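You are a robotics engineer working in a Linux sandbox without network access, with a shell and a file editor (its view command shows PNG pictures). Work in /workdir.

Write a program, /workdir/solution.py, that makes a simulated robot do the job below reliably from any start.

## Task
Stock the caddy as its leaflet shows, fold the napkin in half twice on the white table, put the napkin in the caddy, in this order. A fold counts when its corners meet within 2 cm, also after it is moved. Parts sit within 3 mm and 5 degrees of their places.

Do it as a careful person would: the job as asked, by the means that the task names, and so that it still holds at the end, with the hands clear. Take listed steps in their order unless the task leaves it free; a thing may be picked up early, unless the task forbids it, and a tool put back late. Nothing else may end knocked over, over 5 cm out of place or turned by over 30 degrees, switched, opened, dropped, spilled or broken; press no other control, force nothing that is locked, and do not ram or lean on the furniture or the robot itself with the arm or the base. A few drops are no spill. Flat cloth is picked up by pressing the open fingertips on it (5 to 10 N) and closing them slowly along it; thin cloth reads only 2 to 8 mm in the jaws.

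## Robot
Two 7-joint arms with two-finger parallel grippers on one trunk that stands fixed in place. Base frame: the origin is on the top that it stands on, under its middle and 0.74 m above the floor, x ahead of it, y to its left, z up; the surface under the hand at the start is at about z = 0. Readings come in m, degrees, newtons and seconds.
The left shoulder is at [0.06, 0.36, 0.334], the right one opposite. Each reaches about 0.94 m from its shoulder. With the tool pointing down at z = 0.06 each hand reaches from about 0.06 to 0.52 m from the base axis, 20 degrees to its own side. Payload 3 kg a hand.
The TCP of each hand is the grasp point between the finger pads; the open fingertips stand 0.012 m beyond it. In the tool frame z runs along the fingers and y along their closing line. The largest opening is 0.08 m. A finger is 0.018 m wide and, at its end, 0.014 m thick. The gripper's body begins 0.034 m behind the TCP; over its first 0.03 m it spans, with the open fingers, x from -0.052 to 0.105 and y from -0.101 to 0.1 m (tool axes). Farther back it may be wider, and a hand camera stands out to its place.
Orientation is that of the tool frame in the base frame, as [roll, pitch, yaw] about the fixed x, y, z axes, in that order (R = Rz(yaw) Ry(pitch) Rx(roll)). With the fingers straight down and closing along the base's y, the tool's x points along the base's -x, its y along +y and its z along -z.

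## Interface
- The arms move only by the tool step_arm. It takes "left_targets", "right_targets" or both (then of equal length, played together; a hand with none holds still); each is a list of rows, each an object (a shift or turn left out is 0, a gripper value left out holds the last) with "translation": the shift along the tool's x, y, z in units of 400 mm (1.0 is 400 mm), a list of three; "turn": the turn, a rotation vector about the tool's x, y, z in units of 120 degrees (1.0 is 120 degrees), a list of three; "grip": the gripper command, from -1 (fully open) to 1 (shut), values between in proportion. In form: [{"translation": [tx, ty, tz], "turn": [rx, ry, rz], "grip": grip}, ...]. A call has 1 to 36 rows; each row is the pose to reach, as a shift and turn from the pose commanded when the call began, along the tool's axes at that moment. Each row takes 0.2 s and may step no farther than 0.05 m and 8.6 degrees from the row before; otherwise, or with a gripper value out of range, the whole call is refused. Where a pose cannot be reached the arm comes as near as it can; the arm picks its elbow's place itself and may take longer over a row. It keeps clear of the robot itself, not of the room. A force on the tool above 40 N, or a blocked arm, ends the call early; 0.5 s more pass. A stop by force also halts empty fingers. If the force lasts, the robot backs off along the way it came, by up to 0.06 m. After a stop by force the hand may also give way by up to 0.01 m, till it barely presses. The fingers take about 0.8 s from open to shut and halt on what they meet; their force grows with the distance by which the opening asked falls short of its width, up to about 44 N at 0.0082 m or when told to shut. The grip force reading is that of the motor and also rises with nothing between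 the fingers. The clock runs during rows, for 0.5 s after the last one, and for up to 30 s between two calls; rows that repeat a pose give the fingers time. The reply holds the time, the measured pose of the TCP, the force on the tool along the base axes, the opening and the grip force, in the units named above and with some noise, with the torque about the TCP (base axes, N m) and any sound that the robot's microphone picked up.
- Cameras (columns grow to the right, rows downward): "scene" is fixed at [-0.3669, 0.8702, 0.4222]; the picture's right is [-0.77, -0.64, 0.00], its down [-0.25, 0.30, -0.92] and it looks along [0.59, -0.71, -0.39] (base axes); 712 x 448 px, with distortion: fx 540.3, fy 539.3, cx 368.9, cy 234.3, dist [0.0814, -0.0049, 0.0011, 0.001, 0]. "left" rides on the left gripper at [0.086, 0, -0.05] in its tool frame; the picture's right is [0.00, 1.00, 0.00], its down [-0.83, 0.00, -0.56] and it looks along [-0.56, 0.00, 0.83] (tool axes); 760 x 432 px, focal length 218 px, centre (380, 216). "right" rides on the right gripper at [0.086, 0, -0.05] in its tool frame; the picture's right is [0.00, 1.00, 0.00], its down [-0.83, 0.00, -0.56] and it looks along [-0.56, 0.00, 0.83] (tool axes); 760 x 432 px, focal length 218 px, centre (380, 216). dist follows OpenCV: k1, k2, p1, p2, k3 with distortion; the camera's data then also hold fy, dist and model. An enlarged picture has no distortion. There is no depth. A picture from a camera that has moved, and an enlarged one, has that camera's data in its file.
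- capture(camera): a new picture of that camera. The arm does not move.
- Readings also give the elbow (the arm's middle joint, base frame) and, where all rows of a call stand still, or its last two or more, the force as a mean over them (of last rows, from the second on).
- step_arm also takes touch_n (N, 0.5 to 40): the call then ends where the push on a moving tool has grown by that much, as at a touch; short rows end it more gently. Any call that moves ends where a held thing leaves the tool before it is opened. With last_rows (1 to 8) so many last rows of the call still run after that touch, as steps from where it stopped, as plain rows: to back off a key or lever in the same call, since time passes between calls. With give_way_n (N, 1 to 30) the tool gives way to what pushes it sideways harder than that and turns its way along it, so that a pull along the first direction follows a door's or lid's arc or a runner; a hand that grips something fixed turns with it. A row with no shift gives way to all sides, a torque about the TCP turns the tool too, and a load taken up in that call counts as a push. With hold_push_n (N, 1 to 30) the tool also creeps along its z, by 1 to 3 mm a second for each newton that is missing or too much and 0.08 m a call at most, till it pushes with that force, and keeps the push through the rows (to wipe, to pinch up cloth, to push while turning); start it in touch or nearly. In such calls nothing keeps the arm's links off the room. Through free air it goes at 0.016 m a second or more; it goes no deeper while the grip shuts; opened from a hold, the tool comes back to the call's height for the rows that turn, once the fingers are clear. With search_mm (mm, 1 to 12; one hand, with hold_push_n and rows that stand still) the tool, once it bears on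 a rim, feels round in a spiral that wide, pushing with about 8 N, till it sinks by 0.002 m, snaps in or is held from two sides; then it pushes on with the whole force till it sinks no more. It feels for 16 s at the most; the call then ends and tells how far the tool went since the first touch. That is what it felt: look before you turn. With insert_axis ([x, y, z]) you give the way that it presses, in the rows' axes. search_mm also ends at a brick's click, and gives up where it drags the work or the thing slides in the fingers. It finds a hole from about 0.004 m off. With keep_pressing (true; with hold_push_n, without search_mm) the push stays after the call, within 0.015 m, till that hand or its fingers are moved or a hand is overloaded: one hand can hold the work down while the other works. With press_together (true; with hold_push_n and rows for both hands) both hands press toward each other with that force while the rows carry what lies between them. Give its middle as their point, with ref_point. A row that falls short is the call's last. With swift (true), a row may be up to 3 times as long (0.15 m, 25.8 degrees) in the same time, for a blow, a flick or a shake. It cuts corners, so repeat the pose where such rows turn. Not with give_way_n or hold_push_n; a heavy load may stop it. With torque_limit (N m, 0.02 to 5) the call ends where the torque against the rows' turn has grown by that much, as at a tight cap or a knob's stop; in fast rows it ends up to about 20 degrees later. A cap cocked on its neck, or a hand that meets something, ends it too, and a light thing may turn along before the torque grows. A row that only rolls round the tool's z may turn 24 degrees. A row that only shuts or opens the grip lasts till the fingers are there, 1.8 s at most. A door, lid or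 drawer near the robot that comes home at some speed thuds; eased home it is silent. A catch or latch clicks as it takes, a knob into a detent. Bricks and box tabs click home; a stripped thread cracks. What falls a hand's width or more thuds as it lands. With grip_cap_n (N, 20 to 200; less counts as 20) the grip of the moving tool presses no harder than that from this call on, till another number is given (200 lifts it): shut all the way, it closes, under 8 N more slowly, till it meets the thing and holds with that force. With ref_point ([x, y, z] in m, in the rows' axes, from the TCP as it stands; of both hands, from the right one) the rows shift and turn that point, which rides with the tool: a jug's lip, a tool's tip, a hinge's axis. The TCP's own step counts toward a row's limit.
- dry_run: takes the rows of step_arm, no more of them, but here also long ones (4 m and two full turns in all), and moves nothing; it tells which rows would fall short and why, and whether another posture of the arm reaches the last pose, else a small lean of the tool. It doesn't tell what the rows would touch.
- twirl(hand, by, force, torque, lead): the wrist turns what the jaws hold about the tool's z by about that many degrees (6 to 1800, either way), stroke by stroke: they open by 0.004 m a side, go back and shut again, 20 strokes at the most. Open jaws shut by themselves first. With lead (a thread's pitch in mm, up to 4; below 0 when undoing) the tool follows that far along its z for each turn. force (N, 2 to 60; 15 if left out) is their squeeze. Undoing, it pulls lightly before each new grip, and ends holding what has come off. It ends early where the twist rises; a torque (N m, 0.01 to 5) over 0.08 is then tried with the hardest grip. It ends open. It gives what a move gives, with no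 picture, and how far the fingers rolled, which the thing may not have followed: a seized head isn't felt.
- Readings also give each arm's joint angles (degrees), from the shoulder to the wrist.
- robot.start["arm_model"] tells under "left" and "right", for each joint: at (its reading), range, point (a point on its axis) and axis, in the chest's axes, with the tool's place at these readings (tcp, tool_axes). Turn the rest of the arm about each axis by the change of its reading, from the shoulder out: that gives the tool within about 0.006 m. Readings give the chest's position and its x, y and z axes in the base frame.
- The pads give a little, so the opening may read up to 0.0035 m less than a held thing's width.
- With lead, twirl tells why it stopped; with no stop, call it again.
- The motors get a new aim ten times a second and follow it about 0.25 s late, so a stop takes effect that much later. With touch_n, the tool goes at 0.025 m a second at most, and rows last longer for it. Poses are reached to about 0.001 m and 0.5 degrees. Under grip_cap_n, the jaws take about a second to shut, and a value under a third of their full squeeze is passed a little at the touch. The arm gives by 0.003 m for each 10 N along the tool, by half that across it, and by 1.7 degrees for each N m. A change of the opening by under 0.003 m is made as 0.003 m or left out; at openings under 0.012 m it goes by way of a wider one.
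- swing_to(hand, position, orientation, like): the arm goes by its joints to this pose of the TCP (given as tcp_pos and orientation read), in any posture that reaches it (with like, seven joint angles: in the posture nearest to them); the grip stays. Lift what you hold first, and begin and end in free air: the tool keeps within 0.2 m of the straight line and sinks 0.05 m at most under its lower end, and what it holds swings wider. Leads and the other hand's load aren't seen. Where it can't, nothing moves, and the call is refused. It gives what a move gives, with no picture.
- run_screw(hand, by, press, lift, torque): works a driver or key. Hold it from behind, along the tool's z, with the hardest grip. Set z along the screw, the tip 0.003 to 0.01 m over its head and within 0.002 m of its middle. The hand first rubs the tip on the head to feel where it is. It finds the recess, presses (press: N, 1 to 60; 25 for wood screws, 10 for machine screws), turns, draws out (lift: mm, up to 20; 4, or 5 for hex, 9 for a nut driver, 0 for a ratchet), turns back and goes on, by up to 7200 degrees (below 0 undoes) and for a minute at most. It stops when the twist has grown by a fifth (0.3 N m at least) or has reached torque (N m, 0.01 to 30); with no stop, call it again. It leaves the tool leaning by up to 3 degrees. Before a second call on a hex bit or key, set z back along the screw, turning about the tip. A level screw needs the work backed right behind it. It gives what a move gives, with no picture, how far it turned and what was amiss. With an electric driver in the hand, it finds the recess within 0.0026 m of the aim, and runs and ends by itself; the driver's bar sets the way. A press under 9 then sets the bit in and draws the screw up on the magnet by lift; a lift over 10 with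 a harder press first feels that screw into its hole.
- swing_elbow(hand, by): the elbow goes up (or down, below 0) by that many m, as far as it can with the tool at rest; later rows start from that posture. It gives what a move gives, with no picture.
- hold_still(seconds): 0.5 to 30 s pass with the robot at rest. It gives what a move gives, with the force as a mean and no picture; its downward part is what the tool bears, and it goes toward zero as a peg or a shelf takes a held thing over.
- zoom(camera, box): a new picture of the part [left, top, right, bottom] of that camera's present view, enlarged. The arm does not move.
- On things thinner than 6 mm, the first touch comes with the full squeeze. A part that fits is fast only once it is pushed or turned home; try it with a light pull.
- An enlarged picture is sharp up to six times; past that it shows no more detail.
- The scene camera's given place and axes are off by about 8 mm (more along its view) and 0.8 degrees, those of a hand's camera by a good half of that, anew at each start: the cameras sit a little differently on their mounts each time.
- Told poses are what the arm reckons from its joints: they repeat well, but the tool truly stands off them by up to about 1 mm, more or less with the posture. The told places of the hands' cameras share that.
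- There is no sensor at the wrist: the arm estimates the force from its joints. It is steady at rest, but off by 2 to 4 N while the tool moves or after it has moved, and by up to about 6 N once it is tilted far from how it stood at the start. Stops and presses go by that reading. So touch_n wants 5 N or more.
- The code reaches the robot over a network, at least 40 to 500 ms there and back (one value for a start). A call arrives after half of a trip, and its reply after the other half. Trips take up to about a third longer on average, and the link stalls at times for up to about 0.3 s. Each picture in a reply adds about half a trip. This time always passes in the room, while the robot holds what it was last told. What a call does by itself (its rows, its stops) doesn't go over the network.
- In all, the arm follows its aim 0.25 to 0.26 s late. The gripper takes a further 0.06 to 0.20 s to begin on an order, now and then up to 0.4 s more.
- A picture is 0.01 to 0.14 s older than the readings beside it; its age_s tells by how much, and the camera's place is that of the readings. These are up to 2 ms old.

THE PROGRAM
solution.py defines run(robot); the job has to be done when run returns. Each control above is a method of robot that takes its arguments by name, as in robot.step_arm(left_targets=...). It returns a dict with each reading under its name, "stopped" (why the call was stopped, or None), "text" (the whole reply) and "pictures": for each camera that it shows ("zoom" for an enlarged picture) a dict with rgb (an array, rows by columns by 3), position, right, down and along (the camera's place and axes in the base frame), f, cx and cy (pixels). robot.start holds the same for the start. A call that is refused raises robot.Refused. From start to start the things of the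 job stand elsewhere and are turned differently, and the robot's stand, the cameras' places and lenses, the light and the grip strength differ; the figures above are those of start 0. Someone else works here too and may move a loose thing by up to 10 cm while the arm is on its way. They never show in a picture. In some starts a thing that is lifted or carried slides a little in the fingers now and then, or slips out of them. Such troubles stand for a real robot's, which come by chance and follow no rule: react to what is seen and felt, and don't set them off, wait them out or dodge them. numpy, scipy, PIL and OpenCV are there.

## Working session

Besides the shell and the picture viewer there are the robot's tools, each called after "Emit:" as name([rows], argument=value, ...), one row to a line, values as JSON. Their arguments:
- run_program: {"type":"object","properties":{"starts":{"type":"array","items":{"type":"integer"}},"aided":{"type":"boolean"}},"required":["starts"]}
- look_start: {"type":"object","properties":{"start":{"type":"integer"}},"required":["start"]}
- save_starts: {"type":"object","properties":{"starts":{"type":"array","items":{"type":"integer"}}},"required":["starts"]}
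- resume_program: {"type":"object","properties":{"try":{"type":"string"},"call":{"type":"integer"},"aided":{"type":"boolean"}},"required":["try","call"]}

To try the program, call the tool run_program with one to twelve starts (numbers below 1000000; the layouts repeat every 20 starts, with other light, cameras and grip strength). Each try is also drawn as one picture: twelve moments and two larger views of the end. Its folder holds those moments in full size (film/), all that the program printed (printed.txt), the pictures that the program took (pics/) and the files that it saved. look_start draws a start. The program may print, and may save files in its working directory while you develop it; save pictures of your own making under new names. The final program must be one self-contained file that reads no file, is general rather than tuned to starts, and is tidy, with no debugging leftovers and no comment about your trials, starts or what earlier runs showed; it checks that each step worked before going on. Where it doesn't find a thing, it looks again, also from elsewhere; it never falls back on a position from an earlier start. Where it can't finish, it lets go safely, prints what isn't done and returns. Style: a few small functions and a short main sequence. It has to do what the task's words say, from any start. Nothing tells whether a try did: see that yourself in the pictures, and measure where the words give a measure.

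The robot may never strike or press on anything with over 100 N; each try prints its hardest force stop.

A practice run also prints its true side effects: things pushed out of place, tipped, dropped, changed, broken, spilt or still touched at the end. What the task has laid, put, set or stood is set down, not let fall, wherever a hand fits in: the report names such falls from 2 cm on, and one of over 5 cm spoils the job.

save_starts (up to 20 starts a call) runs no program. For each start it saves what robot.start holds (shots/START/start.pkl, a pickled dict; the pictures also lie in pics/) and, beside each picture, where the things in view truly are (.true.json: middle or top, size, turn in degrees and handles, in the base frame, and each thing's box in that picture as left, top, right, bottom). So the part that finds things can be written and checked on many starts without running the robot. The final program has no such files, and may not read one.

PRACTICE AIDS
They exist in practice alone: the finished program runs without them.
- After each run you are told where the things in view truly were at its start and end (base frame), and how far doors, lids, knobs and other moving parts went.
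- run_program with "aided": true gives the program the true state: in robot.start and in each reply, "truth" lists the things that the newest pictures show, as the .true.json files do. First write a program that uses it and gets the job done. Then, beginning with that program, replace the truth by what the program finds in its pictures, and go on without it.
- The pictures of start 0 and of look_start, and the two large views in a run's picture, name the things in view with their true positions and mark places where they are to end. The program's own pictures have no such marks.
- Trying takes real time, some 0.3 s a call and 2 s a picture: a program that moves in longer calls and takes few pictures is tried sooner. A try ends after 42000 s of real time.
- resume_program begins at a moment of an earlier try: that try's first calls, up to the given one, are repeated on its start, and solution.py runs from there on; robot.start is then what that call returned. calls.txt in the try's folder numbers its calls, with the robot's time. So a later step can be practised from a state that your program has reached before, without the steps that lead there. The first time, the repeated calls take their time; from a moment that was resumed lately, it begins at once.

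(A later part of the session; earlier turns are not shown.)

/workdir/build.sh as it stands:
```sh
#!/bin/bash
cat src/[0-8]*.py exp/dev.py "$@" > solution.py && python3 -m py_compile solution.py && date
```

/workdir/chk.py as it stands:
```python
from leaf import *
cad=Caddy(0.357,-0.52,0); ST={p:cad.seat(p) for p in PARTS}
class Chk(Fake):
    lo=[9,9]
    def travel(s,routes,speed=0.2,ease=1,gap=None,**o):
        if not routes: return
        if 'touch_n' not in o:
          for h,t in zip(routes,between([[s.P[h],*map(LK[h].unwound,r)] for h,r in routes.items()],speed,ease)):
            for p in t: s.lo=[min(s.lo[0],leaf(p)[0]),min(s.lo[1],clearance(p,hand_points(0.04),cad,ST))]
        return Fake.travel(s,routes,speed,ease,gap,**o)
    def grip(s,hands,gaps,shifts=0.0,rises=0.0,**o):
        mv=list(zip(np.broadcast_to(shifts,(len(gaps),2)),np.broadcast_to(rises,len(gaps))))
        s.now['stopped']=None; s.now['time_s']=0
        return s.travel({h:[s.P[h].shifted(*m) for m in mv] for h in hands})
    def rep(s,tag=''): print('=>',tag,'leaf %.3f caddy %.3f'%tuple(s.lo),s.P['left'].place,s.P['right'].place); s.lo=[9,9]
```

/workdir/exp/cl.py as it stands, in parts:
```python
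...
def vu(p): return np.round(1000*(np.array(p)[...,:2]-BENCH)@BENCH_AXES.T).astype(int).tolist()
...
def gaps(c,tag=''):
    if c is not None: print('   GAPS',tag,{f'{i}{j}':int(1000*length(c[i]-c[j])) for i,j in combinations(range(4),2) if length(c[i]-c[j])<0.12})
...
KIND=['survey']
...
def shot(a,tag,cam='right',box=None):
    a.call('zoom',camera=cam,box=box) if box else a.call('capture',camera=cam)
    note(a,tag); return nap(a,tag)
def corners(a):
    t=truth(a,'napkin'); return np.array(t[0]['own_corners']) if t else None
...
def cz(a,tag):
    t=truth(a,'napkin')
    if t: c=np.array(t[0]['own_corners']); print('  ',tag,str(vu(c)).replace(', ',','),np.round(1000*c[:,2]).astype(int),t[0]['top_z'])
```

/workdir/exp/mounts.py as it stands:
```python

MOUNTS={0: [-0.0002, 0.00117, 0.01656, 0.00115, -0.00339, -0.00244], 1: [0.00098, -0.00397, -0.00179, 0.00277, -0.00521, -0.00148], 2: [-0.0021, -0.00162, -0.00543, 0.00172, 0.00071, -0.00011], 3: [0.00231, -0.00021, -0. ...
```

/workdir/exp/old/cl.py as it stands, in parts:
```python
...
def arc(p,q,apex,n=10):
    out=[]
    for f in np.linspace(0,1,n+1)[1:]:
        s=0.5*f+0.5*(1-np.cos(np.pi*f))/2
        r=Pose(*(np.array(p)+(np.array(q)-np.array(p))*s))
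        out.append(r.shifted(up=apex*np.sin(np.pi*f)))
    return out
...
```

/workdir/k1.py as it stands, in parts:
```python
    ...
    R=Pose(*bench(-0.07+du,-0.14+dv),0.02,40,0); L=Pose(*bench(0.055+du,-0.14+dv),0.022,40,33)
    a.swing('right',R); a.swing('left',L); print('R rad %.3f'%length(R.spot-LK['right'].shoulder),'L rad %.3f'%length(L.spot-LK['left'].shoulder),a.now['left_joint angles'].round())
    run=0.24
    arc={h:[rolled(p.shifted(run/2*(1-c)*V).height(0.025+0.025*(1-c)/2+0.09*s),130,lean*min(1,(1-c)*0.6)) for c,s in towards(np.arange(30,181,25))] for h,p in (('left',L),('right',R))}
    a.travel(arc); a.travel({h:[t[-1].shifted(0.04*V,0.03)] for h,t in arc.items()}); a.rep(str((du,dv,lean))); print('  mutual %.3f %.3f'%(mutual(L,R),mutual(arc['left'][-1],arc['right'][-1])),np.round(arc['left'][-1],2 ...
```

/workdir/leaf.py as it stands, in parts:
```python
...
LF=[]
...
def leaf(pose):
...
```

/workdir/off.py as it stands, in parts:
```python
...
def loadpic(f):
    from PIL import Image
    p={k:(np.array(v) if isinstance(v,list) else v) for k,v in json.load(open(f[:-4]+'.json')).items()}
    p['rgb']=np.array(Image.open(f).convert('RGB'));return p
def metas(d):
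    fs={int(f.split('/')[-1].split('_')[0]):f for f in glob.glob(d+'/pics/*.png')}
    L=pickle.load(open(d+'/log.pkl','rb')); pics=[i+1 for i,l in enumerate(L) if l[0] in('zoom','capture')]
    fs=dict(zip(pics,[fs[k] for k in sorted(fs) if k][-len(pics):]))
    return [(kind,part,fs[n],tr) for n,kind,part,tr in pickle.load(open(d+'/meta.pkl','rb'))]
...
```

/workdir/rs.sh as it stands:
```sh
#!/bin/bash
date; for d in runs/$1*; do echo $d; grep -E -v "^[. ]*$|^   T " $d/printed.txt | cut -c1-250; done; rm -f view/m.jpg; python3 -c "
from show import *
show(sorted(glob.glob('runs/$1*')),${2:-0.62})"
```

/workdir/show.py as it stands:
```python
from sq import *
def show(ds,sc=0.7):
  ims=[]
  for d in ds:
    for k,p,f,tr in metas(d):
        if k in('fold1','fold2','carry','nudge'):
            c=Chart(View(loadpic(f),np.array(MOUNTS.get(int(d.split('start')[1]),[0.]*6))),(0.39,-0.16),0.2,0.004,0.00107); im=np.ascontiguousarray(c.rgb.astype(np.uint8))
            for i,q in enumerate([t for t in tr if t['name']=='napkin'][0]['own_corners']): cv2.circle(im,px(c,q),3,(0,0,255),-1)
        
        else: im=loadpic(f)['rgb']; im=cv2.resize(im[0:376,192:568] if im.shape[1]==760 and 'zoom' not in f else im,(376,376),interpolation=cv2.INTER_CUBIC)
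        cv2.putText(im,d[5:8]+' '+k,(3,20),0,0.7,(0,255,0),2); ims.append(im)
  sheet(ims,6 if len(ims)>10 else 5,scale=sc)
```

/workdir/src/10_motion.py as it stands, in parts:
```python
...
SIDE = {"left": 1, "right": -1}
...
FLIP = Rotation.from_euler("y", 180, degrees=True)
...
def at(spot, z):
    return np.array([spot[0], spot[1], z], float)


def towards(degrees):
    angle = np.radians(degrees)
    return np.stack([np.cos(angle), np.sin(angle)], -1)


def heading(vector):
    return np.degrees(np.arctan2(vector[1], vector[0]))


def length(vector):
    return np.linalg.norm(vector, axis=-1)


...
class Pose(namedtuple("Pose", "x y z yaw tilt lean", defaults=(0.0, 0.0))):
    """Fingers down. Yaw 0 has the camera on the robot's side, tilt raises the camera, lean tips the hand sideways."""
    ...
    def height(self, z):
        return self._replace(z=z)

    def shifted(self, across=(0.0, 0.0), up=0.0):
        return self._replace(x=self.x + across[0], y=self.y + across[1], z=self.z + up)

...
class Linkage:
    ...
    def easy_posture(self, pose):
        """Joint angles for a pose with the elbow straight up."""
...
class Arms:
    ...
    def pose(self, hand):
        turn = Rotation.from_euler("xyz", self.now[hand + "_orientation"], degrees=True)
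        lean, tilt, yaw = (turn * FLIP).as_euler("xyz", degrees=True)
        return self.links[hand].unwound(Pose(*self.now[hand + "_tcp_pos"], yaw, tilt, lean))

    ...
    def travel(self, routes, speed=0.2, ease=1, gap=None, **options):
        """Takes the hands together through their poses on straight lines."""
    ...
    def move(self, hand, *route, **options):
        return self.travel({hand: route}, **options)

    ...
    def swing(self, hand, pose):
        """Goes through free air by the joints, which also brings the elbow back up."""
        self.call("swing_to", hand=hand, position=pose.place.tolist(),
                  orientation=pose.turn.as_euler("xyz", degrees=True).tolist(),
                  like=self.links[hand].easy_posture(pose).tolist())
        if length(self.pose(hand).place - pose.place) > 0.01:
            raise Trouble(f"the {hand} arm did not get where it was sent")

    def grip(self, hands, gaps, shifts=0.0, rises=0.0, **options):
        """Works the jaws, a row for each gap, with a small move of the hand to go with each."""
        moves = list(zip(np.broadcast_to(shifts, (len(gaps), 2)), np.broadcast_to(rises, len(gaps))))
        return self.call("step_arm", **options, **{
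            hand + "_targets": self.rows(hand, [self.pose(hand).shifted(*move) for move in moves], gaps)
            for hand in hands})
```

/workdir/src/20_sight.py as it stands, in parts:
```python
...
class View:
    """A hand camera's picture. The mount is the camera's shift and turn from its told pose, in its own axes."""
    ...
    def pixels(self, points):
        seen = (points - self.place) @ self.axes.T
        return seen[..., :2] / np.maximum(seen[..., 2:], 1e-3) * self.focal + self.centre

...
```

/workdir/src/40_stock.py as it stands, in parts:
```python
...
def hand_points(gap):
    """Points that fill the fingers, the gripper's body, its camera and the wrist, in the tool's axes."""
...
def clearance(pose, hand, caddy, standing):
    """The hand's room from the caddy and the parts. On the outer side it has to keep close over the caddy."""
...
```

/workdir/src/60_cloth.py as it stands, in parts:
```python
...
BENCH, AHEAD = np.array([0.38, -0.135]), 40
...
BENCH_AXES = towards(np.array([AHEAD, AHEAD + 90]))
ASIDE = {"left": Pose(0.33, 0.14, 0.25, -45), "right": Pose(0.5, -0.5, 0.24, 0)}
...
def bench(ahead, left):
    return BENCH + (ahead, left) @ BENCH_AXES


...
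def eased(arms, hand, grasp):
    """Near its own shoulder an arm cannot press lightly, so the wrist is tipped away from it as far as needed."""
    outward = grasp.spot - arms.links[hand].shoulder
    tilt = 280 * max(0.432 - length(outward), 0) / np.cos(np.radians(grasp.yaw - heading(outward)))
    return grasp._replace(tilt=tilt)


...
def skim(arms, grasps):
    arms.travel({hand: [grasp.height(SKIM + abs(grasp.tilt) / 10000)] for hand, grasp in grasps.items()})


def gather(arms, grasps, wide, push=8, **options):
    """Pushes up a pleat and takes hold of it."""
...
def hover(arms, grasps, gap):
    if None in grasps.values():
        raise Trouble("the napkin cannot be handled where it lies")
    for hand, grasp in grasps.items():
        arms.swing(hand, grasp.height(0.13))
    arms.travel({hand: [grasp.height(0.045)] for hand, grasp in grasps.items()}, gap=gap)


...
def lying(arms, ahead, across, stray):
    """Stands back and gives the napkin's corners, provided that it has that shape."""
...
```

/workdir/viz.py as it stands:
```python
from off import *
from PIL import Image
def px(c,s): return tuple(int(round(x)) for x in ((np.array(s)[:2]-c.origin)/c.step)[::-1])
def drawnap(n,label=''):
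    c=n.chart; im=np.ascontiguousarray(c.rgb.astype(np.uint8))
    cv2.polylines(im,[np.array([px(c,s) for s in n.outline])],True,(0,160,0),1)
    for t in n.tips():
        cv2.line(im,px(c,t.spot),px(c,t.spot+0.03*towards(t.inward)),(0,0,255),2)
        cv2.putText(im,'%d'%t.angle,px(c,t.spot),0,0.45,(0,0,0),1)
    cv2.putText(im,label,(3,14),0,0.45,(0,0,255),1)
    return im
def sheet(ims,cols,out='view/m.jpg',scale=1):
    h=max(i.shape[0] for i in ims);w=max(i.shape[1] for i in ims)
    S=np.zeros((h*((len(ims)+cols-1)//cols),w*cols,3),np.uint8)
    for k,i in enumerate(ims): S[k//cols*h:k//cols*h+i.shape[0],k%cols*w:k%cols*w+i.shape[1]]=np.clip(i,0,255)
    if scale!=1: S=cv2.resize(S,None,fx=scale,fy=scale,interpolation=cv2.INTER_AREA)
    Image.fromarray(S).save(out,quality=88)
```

```bash
cd /workdir
cat > exp/x1.py <<'E'
V=BENCH_AXES[1]
def rolled(p,bearing,angle):
    lean,tilt,yaw=(Rotation.from_rotvec(at(towards(bearing+90),0)*angle,degrees=True)*p.turn*FLIP).as_euler('xyz',degrees=True)
    return p._replace(yaw=yaw,tilt=tilt,lean=lean)
def slide(a,q,turn,to=(0.05,-0.02),over=8):
    b=heading(q[2:].sum(0)-q[:2].sum(0))-90
    p=Pose(*q.mean(0),0,b); hover(a,{'left':p},0.078); skim(a,{'left':p}); z=a.pose('left').z
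    e=Pose(*bench(*to),z,AHEAD-turn)
    a.travel({'left':[a.pose('left')]*5},hold_push_n=8); cz(a,'pressed'); z=a.pose('left').z; e=e.height(z)
    a.travel({'left':[e._replace(yaw=e.yaw-over),e]},speed=0.04,hold_push_n=8); cz(a,'slid')
    a.move('left',a.pose('left').height(0.05))
def both(a,q,depth=0.043,push=8,top=0.09,z=0.048,lean=30,extra=0.0,out=0.014,near=0.022,apart=0.125):
    b=heading(q[2:].sum(0)-q[:2].sum(0))-90; U,V=towards(b+np.array([0,90])); w=depth+out
    e=towards(heading(q[1]-q[0]))
    R=eased(a,'right',Pose(*(q[0]+near*e+(depth-w/2)*V),0.045,b,0,2)); L=Pose(*(q[0]+(near+apart)*e+(depth-w/2)*V),0.045,b,33,2)
    print('   R tilt',R.tilt); R=R._replace(tilt=0)
    G={'left':L,'right':R}
    a.swing('right',R.shifted(-0.03*U).height(0.12)); a.swing('left',L.shifted(0.04*U,0.07))
    a.travel({h:[p] for h,p in G.items()},gap=w)
    gather(a,G,w,push,pinning=V); cz(a,'pinched'); shot(a,'R'); shot(a,'L','left')
    runs={'right':q[3]-q[0],'left':q[2]-q[1]}; arc={}
    for h in G:
        p=a.pose(h)._replace(lean=0); run=runs[h]-(2*depth-extra)*V
        arc[h]=[rolled(p.shifted(run/2*(1-c)).height(0.025+(z-0.025)*(1-c)/2+top*s),b+90,lean*min(1,(1-c)*0.6)) for c,s in towards(np.arange(30,181,25))]
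    a.travel(arc,speed=0.12); shot(a,'down'); shot(a,'down','left'); cz(a,'down')
    a.grip(SIDE,[0.015,0.03],np.outer([0.002,0.004],V)); cz(a,'open')
    a.travel({h:[a.pose(h).shifted(0.04*V,0.03)] for h in SIDE},speed=0.1); cz(a,'off')
    a.travel({h:[a.pose(h).height(0.15)] for h in SIDE})
def strip(a):
    q=lying(a,(0.13,0.19),(0.28,0.37),0.04); print('   strip',vu(q)); cz(a,'strip'); return q
def main(a):
    global CAP
    CAP=1000; a.mount=np.array(MOUNTS[1]); KIND[0]='fold1'; test(a); a.swing('left',Pose(0.43,0.36,0.32,0))
    KIND[0]='fold2'; a.swing('right',Pose(*bench(0.09,0.06),0.17,40,25)); shot(a,'end'); gaps(corners(a),'2'); cz(a,'end')
E
cat > exp/p.py <<'E'
def test(a):
    q=np.array([bench(*p) for p in ((-0.086,-0.184),(0.075,-0.184),(0.075,0.146),(-0.086,0.146))])
    a.swing('right',ASIDE['right']); slide(a,q,180); both(a,strip(a))
E
./build.sh exp/mounts.py exp/cl.py exp/x1.py exp/p.py
```

```text
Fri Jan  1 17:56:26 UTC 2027
```

Emit:
resume_program(try="077_start1", call=79, aided=true)

```text
start 1: the program ran to its end; ended at 230 s after 30 calls; force stops 0; side effects: none; picture: runs/078_start1/film.png
truly, at the start (base frame, m): white salt shaker middle [0.402, -0.447, 0.04], turned 90.0 degrees; black pepper shaker middle [0.402, -0.52, 0.04], turned 90.0 degrees; hot sauce bottle middle [0.402, -0.593, 0.064], turned -90.0 degrees; honey pot middle [0.328, -0.56, 0.031], turned 90.0 degrees; honey pot lid middle [0.328, -0.48, 0.021], turned 90.0 degrees; steel shaker cap middle [0.254, -0.447, 0.014], turned 90.0 degrees; steel shaker cap middle [0.254, -0.52, 0.014], turned 90.0 degrees; black sauce cap middle [0.254, -0.593, 0.015], turned 90.0 degrees; napkin middle [0.411, -0.239, 0.024], its own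 corners [[0.364, -0.354, 0.004], [0.411, -0.261, 0.001], [0.502, -0.132, 0.001], [0.342, -0.228, 0.006]], 22% lying open; white table top [0.365, -0.085, 0.0], turned -90.0 degrees; caddy top [0.328, -0.52, 0.006], turned -90.0 degrees; wooden table caddy middle [0.357, -0.52, 0.011], turned -90.0 degrees; leaflet middle [0.632, 0.268, 0.133], turned -95.0 degrees
truly, at the end (base frame, m): white salt shaker middle [0.402, -0.447, 0.04], turned 90.0 degrees; black pepper shaker middle [0.402, -0.52, 0.04], turned 90.0 degrees; hot sauce bottle middle [0.402, -0.593, 0.064], turned -90.0 degrees; honey pot middle [0.328, -0.56, 0.031], turned 90.0 degrees; honey pot lid middle [0.328, -0.48, 0.021], turned 90.0 degrees; steel shaker cap middle [0.254, -0.447, 0.014], turned 90.0 degrees; steel shaker cap middle [0.254, -0.52, 0.014], turned 90.0 degrees; napkin middle [0.375, -0.05, 0.004], its own corners [[0.265, -0.042, 0.002], [0.26, -0.038, 0.003], [0.268, -0.037, 0.007], [0.271, -0.047, 0.001]], 26% lying open; white table top [0.365, -0.085, 0.0], turned -90.0 degrees; caddy top [0.328, -0.52, 0.006], turned -90.0 degrees; blue shorts middle [0.334, 0.352, 0.04], its own corners (two of the hem, then the upper outer ends) [[0.391, 0.168, 0.034], [0.407, 0.186, 0.042], [0.487, 0.3, 0.033], [0.487, 0.289, 0.042]], the middle of its top edge [0.495, 0.48, 0.048], 33% lying open; folded beige shorts middle [0.346, 0.325, 0.024], turned -89.0 degrees; leaflet middle [0.632, 0.268, 0.133], turned -95.0 degrees; folded grey shorts middle [0.338, 0.322, 0.008], turned -91.0 degrees; green jar lid middle [0.374, 0.593, 0.011], turned 90.0 degrees; red jar lid middle [0.296, 0.593, 0.011], turned 90.0 degrees
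```

```bash
cd /workdir; ./rs.sh 078 0.9
```

```text
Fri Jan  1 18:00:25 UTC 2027
runs/078_start1
   pressed [[75,-187],[76,140],[69,149],[74,-180]] [2 3 1 1] 0.016
   slid [[-29,147],[-29,-178],[-23,-187],[-28,140]] [2 3 1 1] 0.016
   shape [167, 336, 166, 332] [9, 3, 1, 3] 7 dg -6
   strip [[-31, -187], [135, -186], [134, 150], [-31, 144]]
   strip [[-29,147],[-30,-179],[-23,-187],[-28,140]] [2 3 1 1] 0.016
   R tilt 0.0
   reshut [('right', 0.0042, 3.7)]
   pinch ('left', [108, -150], 40, 33, 0.0036, 23) ('right', [-10, -150], 40, 0, 0.0027, 14) 216
   pinched [[-28,145],[-24,-150],[-13,-151],[-27,137]] [ 2 36 26  1] 0.036
   down [[-28,145],[-24,106],[-13,101],[-27,137]] [ 2 65 58  1] 0.065
   open [[-28,145],[-17,120],[-3,104],[-27,137]] [ 2 58 59  1] 0.059
   off [[-28,145],[-30,151],[-23,147],[-27,137]] [2 3 7 1] 0.02
   GAPS 2 {'01': 6, '02': 7, '03': 7, '12': 9, '13': 14, '23': 12}
   end [[-28,145],[-30,151],[-23,147],[-27,137]] [2 3 7 1] 0.02
real 214.78599095344543 18:00:10
```

View /workdir/view/m.jpg

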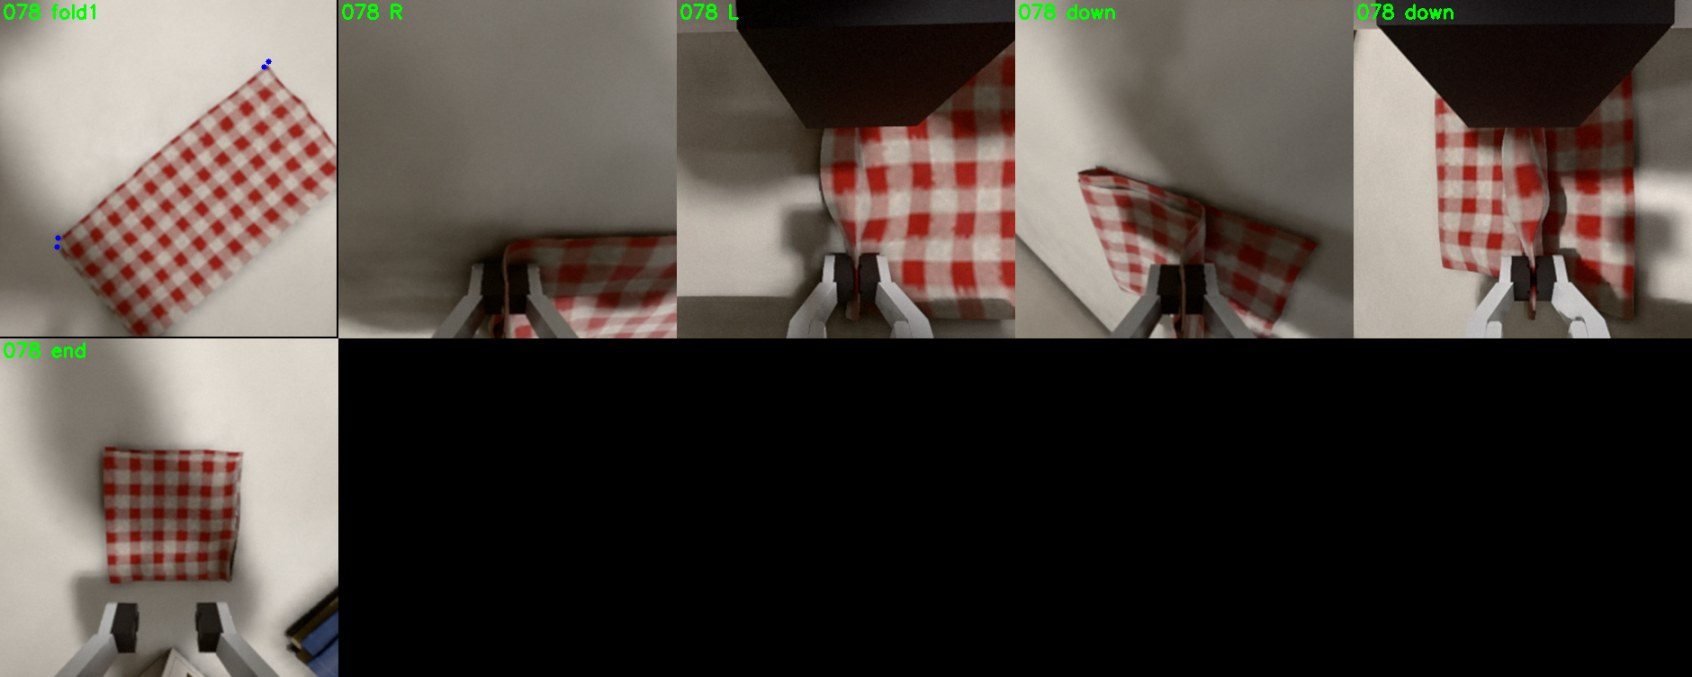

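```bash
cd /workdir
tail -32 runs/078_start1/calls.txt | tr '\n' ';'; ls runs/078_start1 runs/078_start1/pics | head -60; cat show.py; cat leaf.py; cat off.py
```

```text
78 170.2 s swing_to;79 170.4 s zoom;80 173.1 s swing_to;81 176.4 s swing_to;82 177.6 s step_arm;83 178.4 s step_arm;84 180.1 s step_arm;85 186.4 s step_arm;86 187.2 s step_arm;87 188.6 s step_arm;88 191.2 s swing_to;89 193.8 s swing_to;90 193.9 s zoom;91 197.2 s swing_to;92 201.1 s swing_to;93 202.4 s step_arm;94 203.6 s step_arm;95 207.8 s step_arm;96 214.4 s step_arm;97 215.5 s step_arm;98 216.5 s step_arm;99 216.7 s capture;100 216.9 s capture;101 221.4 s step_arm;102 221.6 s capture;103 221.8 s capture;104 222.9 s step_arm;105 224.2 s step_arm;106 225.2 s step_arm;107 228.0 s swing_to;108 230.0 s swing_to;109 230.2 s capture;runs/078_start1:
calls.txt
film
film.png
log.pkl
meta.pkl
pics
printed.txt
solution.py

runs/078_start1/pics:
104_zoom.json
104_zoom.png
117_zoom.json
117_zoom.png
128_right.json
128_right.png
129_left.json
129_left.png
131_right.json
131_right.png
132_left.json
132_left.png
139_right.json
139_right.png
from sq import *
def show(ds,sc=0.7):
  ims=[]
  for d in ds:
    for k,p,f,tr in metas(d):
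        if k in('fold1','fold2','carry','nudge'):
            c=Chart(View(loadpic(f),np.array(MOUNTS.get(int(d.split('start')[1]),[0.]*6))),(0.39,-0.16),0.2,0.004,0.00107); im=np.ascontiguousarray(c.rgb.astype(np.uint8))
            for i,q in enumerate([t for t in tr if t['name']=='napkin'][0]['own_corners']): cv2.circle(im,px(c,q),3,(0,0,255),-1)
        
        else: im=loadpic(f)['rgb']; im=cv2.resize(im[0:376,192:568] if im.shape[1]==760 and 'zoom' not in f else im,(376,376),interpolation=cv2.INTER_CUBIC)
        cv2.putText(im,d[5:8]+' '+k,(3,20),0,0.7,(0,255,0),2); ims.append(im)
  sheet(ims,6 if len(ims)>10 else 5,scale=sc)
from dry import *
import json,glob
LF=[]
for s in range(20):
    for f in glob.glob(f'shots/{s}/pics/*.true.json'):
        j=json.load(open(f)); th=j if isinstance(j,list) else j.get('things',j)
        L=[t for t in th if t['name']=='leaflet']
        if L: LF.append((s,L[0]['centre'],L[0]['yaw'])); break
def body(gap=0.05):
    ring=lambda r,z:[(r*c,r*s,z) for c,s in towards(np.arange(0,360,20))]
    return np.vstack([hand_points(gap)]+[ring(0.045,z) for z in np.arange(-0.1,-0.2,-0.02)]+[ring(0.06,z) for z in np.arange(-0.2,-0.31,-0.02)])
B=body()
def leaf(pose):
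    P=pose.place+pose.turn.apply(B); out=[]
    for s,c,yaw in LF:
        d=P-np.array(c); n=towards(yaw+90); w=towards(yaw)
        a=d[:,:2]@n; b=d[:,:2]@w; z=d[:,2]; sl=np.array([0.193,0.265])/0.328
        along=a*sl[0]+z*sl[1]; nor=-a*sl[1]+z*sl[0]
        e=np.stack([np.abs(along)-0.164,np.abs(b)-0.21,nor-0.003],1)
        out.append((length(np.maximum(e,0))+np.minimum(e.max(1),0)).min())
    return min(out),LF[int(np.argmin(out))][0],out[9]
def mutual(p,q,g=0.05):
    from scipy.spatial import cKDTree
    b=body(g); return cKDTree(p.place+p.turn.apply(b)).query(q.place+q.turn.apply(b))[0].min()
import glob,pickle,json,sys,time
for f in sorted(glob.glob('src/[0-8]*.py')): exec(compile(open(f).read(),f,'exec'))
np.set_printoptions(precision=2,suppress=True,linewidth=200)
START=pickle.load(open('shots/0/start.pkl','rb'))
LK={h:Linkage(h,START) for h in SIDE}
def loadpic(f):
    from PIL import Image
    p={k:(np.array(v) if isinstance(v,list) else v) for k,v in json.load(open(f[:-4]+'.json')).items()}
    p['rgb']=np.array(Image.open(f).convert('RGB'));return p
def metas(d):
    fs={int(f.split('/')[-1].split('_')[0]):f for f in glob.glob(d+'/pics/*.png')}
    L=pickle.load(open(d+'/log.pkl','rb')); pics=[i+1 for i,l in enumerate(L) if l[0] in('zoom','capture')]
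    fs=dict(zip(pics,[fs[k] for k in sorted(fs) if k][-len(pics):]))
    return [(kind,part,fs[n],tr) for n,kind,part,tr in pickle.load(open(d+'/meta.pkl','rb'))]
exec(open('exp/mounts.py').read())
def vu(p): return np.round(1000*(np.array(p)[...,:2]-BENCH)@BENCH_AXES.T).astype(int).tolist()
```

```bash
cd /workdir; cat > v1.py <<'E'
from sq import *
def rect(f,mount,tr,lo=(-0.12,-0.22),hi=(0.17,0.19),st=0.0004):
    v=View(loadpic(f),np.array(mount)); u,w=np.meshgrid(np.arange(hi[0],lo[0],-st),np.arange(hi[1],lo[1],-st),indexing='ij')
    g=BENCH+np.dstack([u,w])@BENCH_AXES; p=v.pixels(np.dstack([g,np.full(u.shape,0.002)]))
    im=cv2.remap(v.rgb,p.astype(np.float32),None,cv2.INTER_CUBIC).clip(0,255).astype(np.uint8)
    return im
if __name__=='__main__':
    ims=[]
    for k,p,f,tr in metas('runs/078_start1')[:1]:
        print(f,loadpic(f)['rgb'].shape,loadpic(f)['f']); ims.append(rect(f,MOUNTS[1],tr))
    ims.append(rect('runs/078_start1/pics/104_zoom.png',MOUNTS[1],None))
    cv2.imwrite('view/m.jpg',np.hstack(ims)[...,::-1])
E
python3 v1.py; cat sq.py; ls runs/*/pics -d | wc -l; for d in runs/0[3-5]*; do n=$(ls $d/pics 2>/dev/null| wc -l); [ $n -gt 0 ] && echo $d $n; done | head
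```

```text
runs/078_start1/pics/117_zoom.png (432, 760, 3) 301.9
from viz import *
def seq(d,kinds=None,sel=slice(None),reach=0.3,step=0.002,mid=(0.38,-0.135)):
    ims=[]
    for k,p,f,tr in [m for m in metas(d) if m[0]!='survey' and (kinds is None or m[0] in kinds)][sel]:
        v=View(loadpic(f),np.zeros(6)); c=Chart(v,mid,reach,0.002,step)
        im=np.ascontiguousarray(c.rgb.astype(np.uint8))
        for t in [t for t in tr or [] if t['name']=='napkin']:
            for i,q in enumerate(t['own_corners']):
                cv2.circle(im,px(c,q),3,(0,0,255),1); cv2.putText(im,str(i),px(c,q),0,0.45,(0,0,255),1)
        cv2.putText(im,d.split('_')[-1]+' '+f.split('/')[-1][:3]+' '+k,(3,12),0,0.4,(0,255,0),1); ims.append(im)
    return ims
def drawg(im,c,g,col):
    if g is None: return
    a,b=towards(g.yaw+90)*0.03,towards(g.yaw+180)*0.025
    cv2.line(im,px(c,g.spot-a),px(c,g.spot+a),col,5); cv2.line(im,px(c,g.spot),px(c,g.spot+b),col,2)
def napof(d,i,s=None):
    k,p,f,tr=[m for m in metas(d) if m[0]!='survey'][i]
    return Napkin(Chart(View(loadpic(f),np.array(MOUNTS.get(int(d.split('start')[1]),[0]*6),float)),BENCH,0.3,0.002))
def pinches(d):
    L=pickle.load(open(d+'/log.pkl','rb')); out=[]
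    for i,(n,kw,now) in enumerate(L):
        if n=='step_arm' and kw.get('hold_push_n')==8:
            b=L[i-1][2]
            for h in SIDE:
                if h+'_targets' in kw:
                    yaw=(Rotation.from_euler('xyz',b[h+'_orientation'],degrees=True)*FLIP).as_euler('xyz',degrees=True)[2]
                    out.append((i,h,Pose(*b[h+'_tcp_pos'],yaw),now[h+'_finger_gap']))
    return out
def story(d,kinds=('spread','fold1','fold2','carry'),reach=0.28,step=0.002,mid=(0.36,-0.135)):
    M=[m for m in pickle.load(open(d+'/meta.pkl','rb'))]; ms=[(a[0],)+b for a,b in zip(M,metas(d)) if b[0] in kinds]; P=pinches(d); ims=[]
    for j,(n,k,p,f,tr) in enumerate(ms):
        c=Chart(View(loadpic(f),np.array(MOUNTS.get(int(d.split('start')[1]),[0]*6),float)),mid,reach,0.002,step)
        im=np.ascontiguousarray(c.rgb.astype(np.uint8)); nx=ms[j+1][0] if j+1<len(ms) else 1e9
        for i,h,g,gap in P:
            if n<=i<nx:
                a=towards(g.yaw+90)*0.03; cv2.line(im,px(c,g.spot-a),px(c,g.spot+a),(0,200,0) if gap>0.0011 else (0,0,0),3)
        for t in [t for t in tr or [] if t['name']=='napkin']:
            for i,q in enumerate(t['own_corners']):
                cv2.circle(im,px(c,q),3,(0,0,255),-1); cv2.putText(im,str(i),px(c,q),0,0.55,(0,0,255),2)
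        cv2.putText(im,d.split('start')[-1]+' '+k,(3,16),0,0.6,(0,0,0),2); ims.append(im)
    return ims
18
```

View /workdir/view/m.jpg

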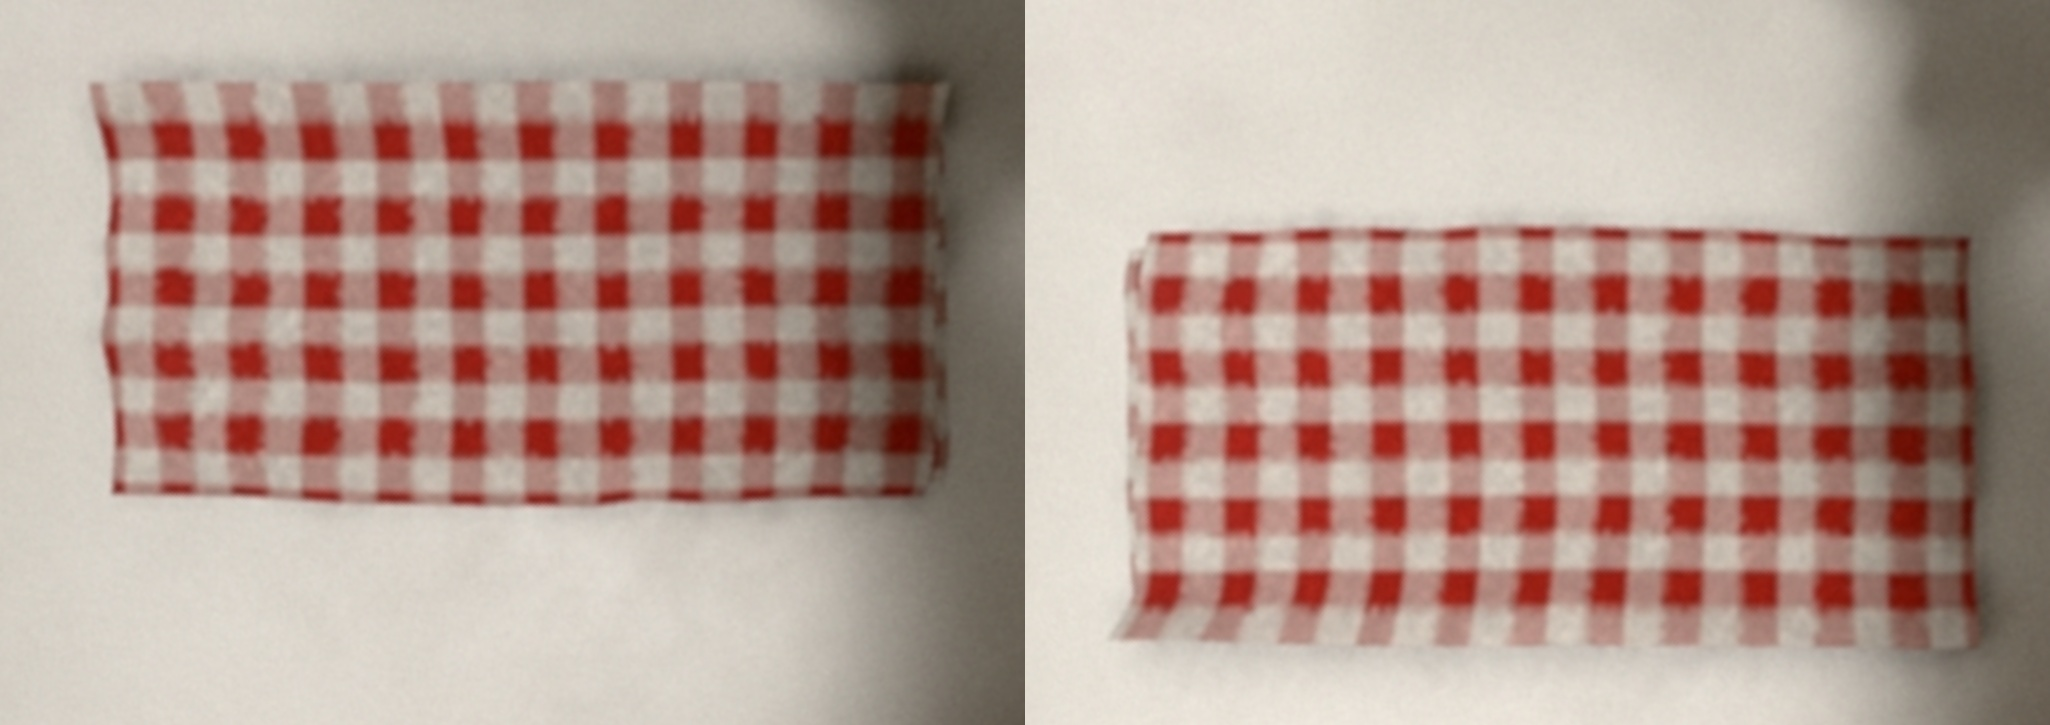

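```bash
cd /workdir; cat > k2.py <<'E'
from chk import *
print([(s,np.round(c[:2],2).tolist(),round(y)) for s,c,y in LF])
def rolled(p,bearing,angle):
    lean,tilt,yaw=(Rotation.from_rotvec(at(towards(bearing+90),0)*angle,degrees=True)*p.turn*FLIP).as_euler('xyz',degrees=True)
    return p._replace(yaw=yaw,tilt=tilt,lean=lean)
for mid,b,lean in ((bench(0.05,-0.02),40,30),((0.42,-0.135),48,30),((0.41,-0.14),52,30),((0.40,-0.145),55,30),((0.39,-0.15),60,30),((0.38,-0.16),65,30)):
    a=Chk(); a.taut=1; U,V=towards(b+np.array([0,90])); mid=np.array(mid)
    R=Pose(*(mid-0.061*U-0.152*V),0.02,b,0); L=Pose(*(mid+0.064*U-0.152*V),0.022,b,33)
    a.swing('right',R); a.swing('left',L); print('R rad %.3f'%length(R.spot-LK['right'].shoulder),'L rad %.3f'%length(L.spot-LK['left'].shoulder),a.now['left_joint angles'].round(),a.now['right_joint angles'].round(),'caddy %.3f'%clearance(R,hand_points(0.06),cad,ST),'leaf',np.round(leaf(L),3))
    run=0.264
    arc={h:[rolled(p.shifted(run/2*(1-c)*V).height(0.025+0.025*(1-c)/2+0.09*s),b+90,lean*min(1,(1-c)*0.6)) for c,s in towards(np.arange(30,181,25))] for h,p in (('left',L),('right',R))}
    print([round(leaf(p)[0],3) for p in arc['left']],[leaf(p)[1] for p in arc['left']])
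    a.travel(arc); a.travel({h:[t[-1].shifted(0.04*V,0.03)] for h,t in arc.items()}); a.rep(str((mid,b,lean))); a.travel({h:[a.pose(h).height(0.15)] for h in SIDE}); a.rep('up');print(a.now['right_joint angles'].round(),a.now['left_joint angles'].round())
E
python3 k2.py
```

```text
[(0, [0.66, 0.2], -97), (1, [0.63, 0.27], -95), (2, [0.63, 0.23], -94), (3, [0.64, 0.22], -90), (4, [0.65, 0.2], -92), (5, [0.65, 0.17], -89), (6, [0.67, 0.3], -87), (7, [0.64, 0.26], -93), (8, [0.66, 0.19], -88), (9, [0.63, 0.28], -89), (11, [0.65, 0.24], -101), (12, [0.62, 0.18], -93), (13, [0.67, 0.19], -86), (14, [0.64, 0.24], -94), (15, [0.67, 0.24], -88), (16, [0.64, 0.3], -94), (17, [0.68, 0.24], -88), (18, [0.64, 0.24], -93), (19, [0.65, 0.25], -98)]
R rad 0.431 L rad 0.758 [38. 70.  3. 54. 33. 66. 63.] [ 12.  23.  -0. 148.  -0.   9. -28.] caddy 0.032 leaf [-0.01 12.    0.1 ]
[np.float64(0.007), np.float64(0.027), np.float64(0.05), np.float64(0.067), np.float64(0.089), np.float64(0.087), np.float64(0.072)] [12, 12, 12, 12, 12, 11, 11]
l36/-9 r16/-3 l30/-8 r27/-13 => (array([ 0.43, -0.12]), 40, 30) leaf 0.000 caddy 0.059 [0.38 0.04 0.08] [ 0.29 -0.04  0.08]
l26/-6 r26/-8 => up leaf 0.134 caddy 0.286 [0.38 0.04 0.15] [ 0.29 -0.04  0.15]
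[ 55.   0.   9. 148. -37.  50.  52.] [ 16.   4.  21. 148.  81.  38.  -4.]
R rad 0.439 L rad 0.754 [38. 65.  4. 64. 36. 58. 66.] [ 10.  24.  -0. 146.  -0.  10. -38.] caddy 0.036 leaf [-0.01 12.    0.09]
[np.float64(0.009), np.float64(0.041), np.float64(0.063), np.float64(0.087), np.float64(0.113), np.float64(0.116), np.float64(0.101)] [12, 12, 12, 12, 12, 11, 11]
l36/-10 r12/-2 l29/-9 r18/-10 => (array([ 0.42, -0.14]), 48, 30) leaf -0.006 caddy 0.059 [0.35 0.01 0.08] [ 0.27 -0.08  0.08]
l23/-6 r16/-4 => up leaf 0.163 caddy 0.245 [0.35 0.01 0.15] [ 0.27 -0.08  0.15]
[ 52.  -7.  11. 158. -40.  45.  48.] [ 18.   2.  28. 151.  97.  30.  -5.]
R rad 0.439 L rad 0.745 [38. 61.  4. 71. 38. 53. 67.] [ 10.  24.  -0. 146.  -0.  10. -42.] caddy 0.039 leaf [-0.01 12.    0.08]
[np.float64(0.013), np.float64(0.054), np.float64(0.072), np.float64(0.101), np.float64(0.127), np.float64(0.13), np.float64(0.115)] [12, 12, 12, 12, 12, 12, 12]
l36/-10 r10/-2 l28/-9 r14/-9 => (array([ 0.41, -0.14]), 52, 30) leaf -0.001 caddy 0.059 [0.33 0.   0.08] [ 0.25 -0.09  0.08]
l23/-7 r11/-2 => up leaf 0.179 caddy 0.224 [0.33 0.   0.15] [ 0.25 -0.09  0.15]
[ 52. -12.  13. 163. -41.  43.  46.] [ 20.   1.  30. 151. 107.  27.  -7.]
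R rad 0.436 L rad 0.737 [38. 59.  4. 76. 40. 49. 68.] [ 10.  23.  -0. 147.  -0.  10. -45.] caddy 0.042 leaf [-0.01 12.    0.07]
[np.float64(0.019), np.float64(0.06), np.float64(0.081), np.float64(0.114), np.float64(0.139), np.float64(0.142), np.float64(0.128)] [12, 12, 12, 12, 12, 12, 12]
l36/-10 r8/-1 l28/-10 r11/-8 => (array([ 0.4 , -0.14]), 55, 30) leaf 0.004 caddy 0.055 [ 0.31 -0.01  0.08] [ 0.24 -0.11  0.08]
l22/-7 r7/-1 => up leaf 0.192 caddy 0.207 [ 0.31 -0.01  0.15] [ 0.24 -0.11  0.15]
[ 51. -15.  14. 167. -41.  41.  45.] [ 23.   1.  31. 152. 115.  24.  -9.]
R rad 0.439 L rad 0.725 [38. 56.  5. 83. 43. 44. 68.] [ 11.  24.  -0. 146.  -0.  10. -49.] caddy 0.039 leaf [-0.01 12.    0.07]
[np.float64(0.03), np.float64(0.062), np.float64(0.092), np.float64(0.126), np.float64(0.152), np.float64(0.157), np.float64(0.144)] [12, 12, 12, 12, 12, 12, 12]
l23/-11 r5/-1 l21/-11 r7/-7 => (array([ 0.39, -0.15]), 60, 30) leaf 0.010 caddy 0.048 [ 0.29 -0.02  0.08] [ 0.23 -0.13  0.08]
l24/-7 r2/2 => up leaf 0.209 caddy 0.182 [ 0.29 -0.02  0.15] [ 0.23 -0.13  0.15]
[ 52. -21.  15. 172. -41.  39.  41.] [ 29.   1.  31. 150. 129.  19. -14.]
R rad 0.439 L rad 0.716 [38. 53.  6. 88. 46. 39. 70.] [ 11.  24.  -0. 146.  -0.  10. -54.] caddy 0.032 leaf [ 0.   12.    0.07]
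[np.float64(0.041), np.float64(0.071), np.float64(0.106), np.float64(0.137), np.float64(0.167), np.float64(0.174), np.float64(0.161)] [12, 12, 12, 12, 12, 12, 12]
l10/-12 r1/0 l7/-12 r2/-5 => (array([ 0.38, -0.16]), 65, 30) leaf 0.020 caddy 0.039 [ 0.27 -0.04  0.08] [ 0.22 -0.15  0.08]
l11/-8 r!!-5/5 => up leaf 0.226 caddy 0.153 [ 0.27 -0.04  0.15] [ 0.22 -0.15  0.15]
[ 52. -28.  15. 179. -41.  36.  36.] [ 39.   3.  25. 147. 146.  15. -24.]
```

```bash
cd /workdir; cat > k3.py <<'E'
from chk import *
def rolled(p,bearing,angle):
    lean,tilt,yaw=(Rotation.from_rotvec(at(towards(bearing+90),0)*angle,degrees=True)*p.turn*FLIP).as_euler('xyz',degrees=True)
    return p._replace(yaw=yaw,tilt=tilt,lean=lean)
for b in (15,20,25,30,35,40):
  for az in (6,10,14,18):
    U,V=towards(b+np.array([0,90])); r=LK['right'].shoulder+0.428*towards(az); mid=r+0.061*U+0.152*V
    R=Pose(*r,0.016,b,0); L=Pose(*(r+0.125*U),0.018,b,33); q=LK['left'].easy_posture(L)
    run=0.264; arc=[rolled(L.shifted(run/2*(1-c)*V).height(0.025+0.025*(1-c)/2+0.09*s),b+90,30*min(1,(1-c)*0.6)) for c,s in towards(np.arange(0,181,15))]
    print(b,az,mid.round(3),'L rad %.3f'%length(L.spot-LK['left'].shoulder),'j4 %d'%q[3],'caddy %.3f'%clearance(R,hand_points(0.06),cad,ST),'leaf %.3f hover %.3f arc %.3f'%(leaf(L)[0],leaf(L.height(0.13))[0],min(leaf(p)[0] for p in arc[1:])),'corner',(mid+0.085*U+0.168*V).round(3),'end',(arc[-1].spot+0.04*V).round(2))
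E
python3 k3.py
```

```text
15 6 [ 0.51 -0.15] L rad 0.844 j4 42 caddy -0.005 leaf 0.128 hover 0.131 arc -0.040 corner [0.54 0.03] end [0.53 0.01]
15 10 [ 0.5  -0.12] L rad 0.819 j4 42 caddy 0.024 leaf 0.098 hover 0.102 arc -0.036 corner [0.54 0.06] end [0.52 0.04]
15 14 [ 0.49 -0.09] L rad 0.793 j4 43 caddy 0.038 leaf 0.069 hover 0.073 arc -0.032 corner [0.53 0.09] end [0.52 0.07]
15 18 [ 0.49 -0.07] L rad 0.766 j4 43 caddy 0.067 leaf 0.040 hover 0.047 arc -0.025 corner [0.53 0.12] end [0.51 0.1 ]
20 6 [ 0.49 -0.15] L rad 0.834 j4 42 caddy 0.001 leaf 0.113 hover 0.118 arc -0.018 corner [0.51 0.04] end [0.5  0.01]
20 10 [ 0.49 -0.12] L rad 0.809 j4 43 caddy 0.025 leaf 0.083 hover 0.089 arc -0.015 corner [0.51 0.07] end [0.5  0.04]
20 14 [ 0.48 -0.09] L rad 0.783 j4 43 caddy 0.038 leaf 0.054 hover 0.062 arc -0.010 corner [0.5  0.09] end [0.49 0.07]
20 18 [ 0.47 -0.06] L rad 0.757 j4 44 caddy 0.067 leaf 0.025 hover 0.040 arc -0.004 corner [0.49 0.12] end [0.48 0.1 ]
25 6 [ 0.48 -0.15] L rad 0.824 j4 43 caddy 0.009 leaf 0.097 hover 0.107 arc 0.005 corner [0.48 0.04] end [0.47 0.01]
25 10 [ 0.47 -0.12] L rad 0.799 j4 44 caddy 0.028 leaf 0.067 hover 0.080 arc 0.005 corner [0.48 0.07] end [0.47 0.04]
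25 14 [ 0.47 -0.09] L rad 0.773 j4 44 caddy 0.039 leaf 0.038 hover 0.056 arc 0.006 corner [0.47 0.1 ] end [0.46 0.07]
25 18 [ 0.46 -0.06] L rad 0.746 j4 36 caddy 0.068 leaf 0.010 hover 0.042 arc -0.004 corner [0.46 0.12] end [0.45 0.1 ]
30 6 [ 0.46 -0.15] L rad 0.813 j4 44 caddy 0.018 leaf 0.075 hover 0.100 arc 0.028 corner [0.45 0.04] end [0.44 0.01]
30 10 [ 0.46 -0.12] L rad 0.788 j4 44 caddy 0.028 leaf 0.046 hover 0.075 arc 0.020 corner [0.45 0.07] end [0.44 0.04]
30 14 [ 0.45 -0.09] L rad 0.762 j4 26 caddy 0.041 leaf 0.017 hover 0.051 arc 0.002 corner [0.44 0.09] end [0.43 0.07]
30 18 [ 0.44 -0.07] L rad 0.736 j4 54 caddy 0.070 leaf -0.012 hover 0.031 arc -0.013 corner [0.43 0.12] end [0.42 0.1 ]
35 6 [ 0.45 -0.16] L rad 0.802 j4 45 caddy 0.026 leaf 0.055 hover 0.085 arc 0.034 corner [0.42 0.03] end [0.41 0.01]
35 10 [ 0.44 -0.13] L rad 0.777 j4 11 caddy 0.028 leaf 0.025 hover 0.062 arc 0.014 corner [0.42 0.06] end [0.41 0.04]
35 14 [ 0.44 -0.1 ] L rad 0.752 j4 51 caddy 0.044 leaf -0.003 hover 0.040 arc -0.005 corner [0.41 0.09] end [0.4  0.06]
35 18 [ 0.43 -0.07] L rad 0.725 j4 64 caddy 0.072 leaf -0.022 hover 0.023 arc -0.010 corner [0.4  0.12] end [0.4  0.09]
40 6 [ 0.43 -0.16] L rad 0.791 j4 7 caddy 0.028 leaf 0.036 hover 0.075 arc 0.032 corner [0.39 0.02] end [ 0.39 -0.  ]
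40 10 [ 0.43 -0.13] L rad 0.766 j4 48 caddy 0.028 leaf 0.007 hover 0.052 arc 0.008 corner [0.39 0.05] end [0.38 0.03]
40 14 [ 0.42 -0.1 ] L rad 0.741 j4 62 caddy 0.047 leaf -0.013 hover 0.032 arc -0.007 corner [0.38 0.08] end [0.38 0.06]
40 18 [ 0.42 -0.07] L rad 0.715 j4 72 caddy 0.076 leaf -0.024 hover 0.020 arc -0.017 corner [0.37 0.11] end [0.37 0.09]
```

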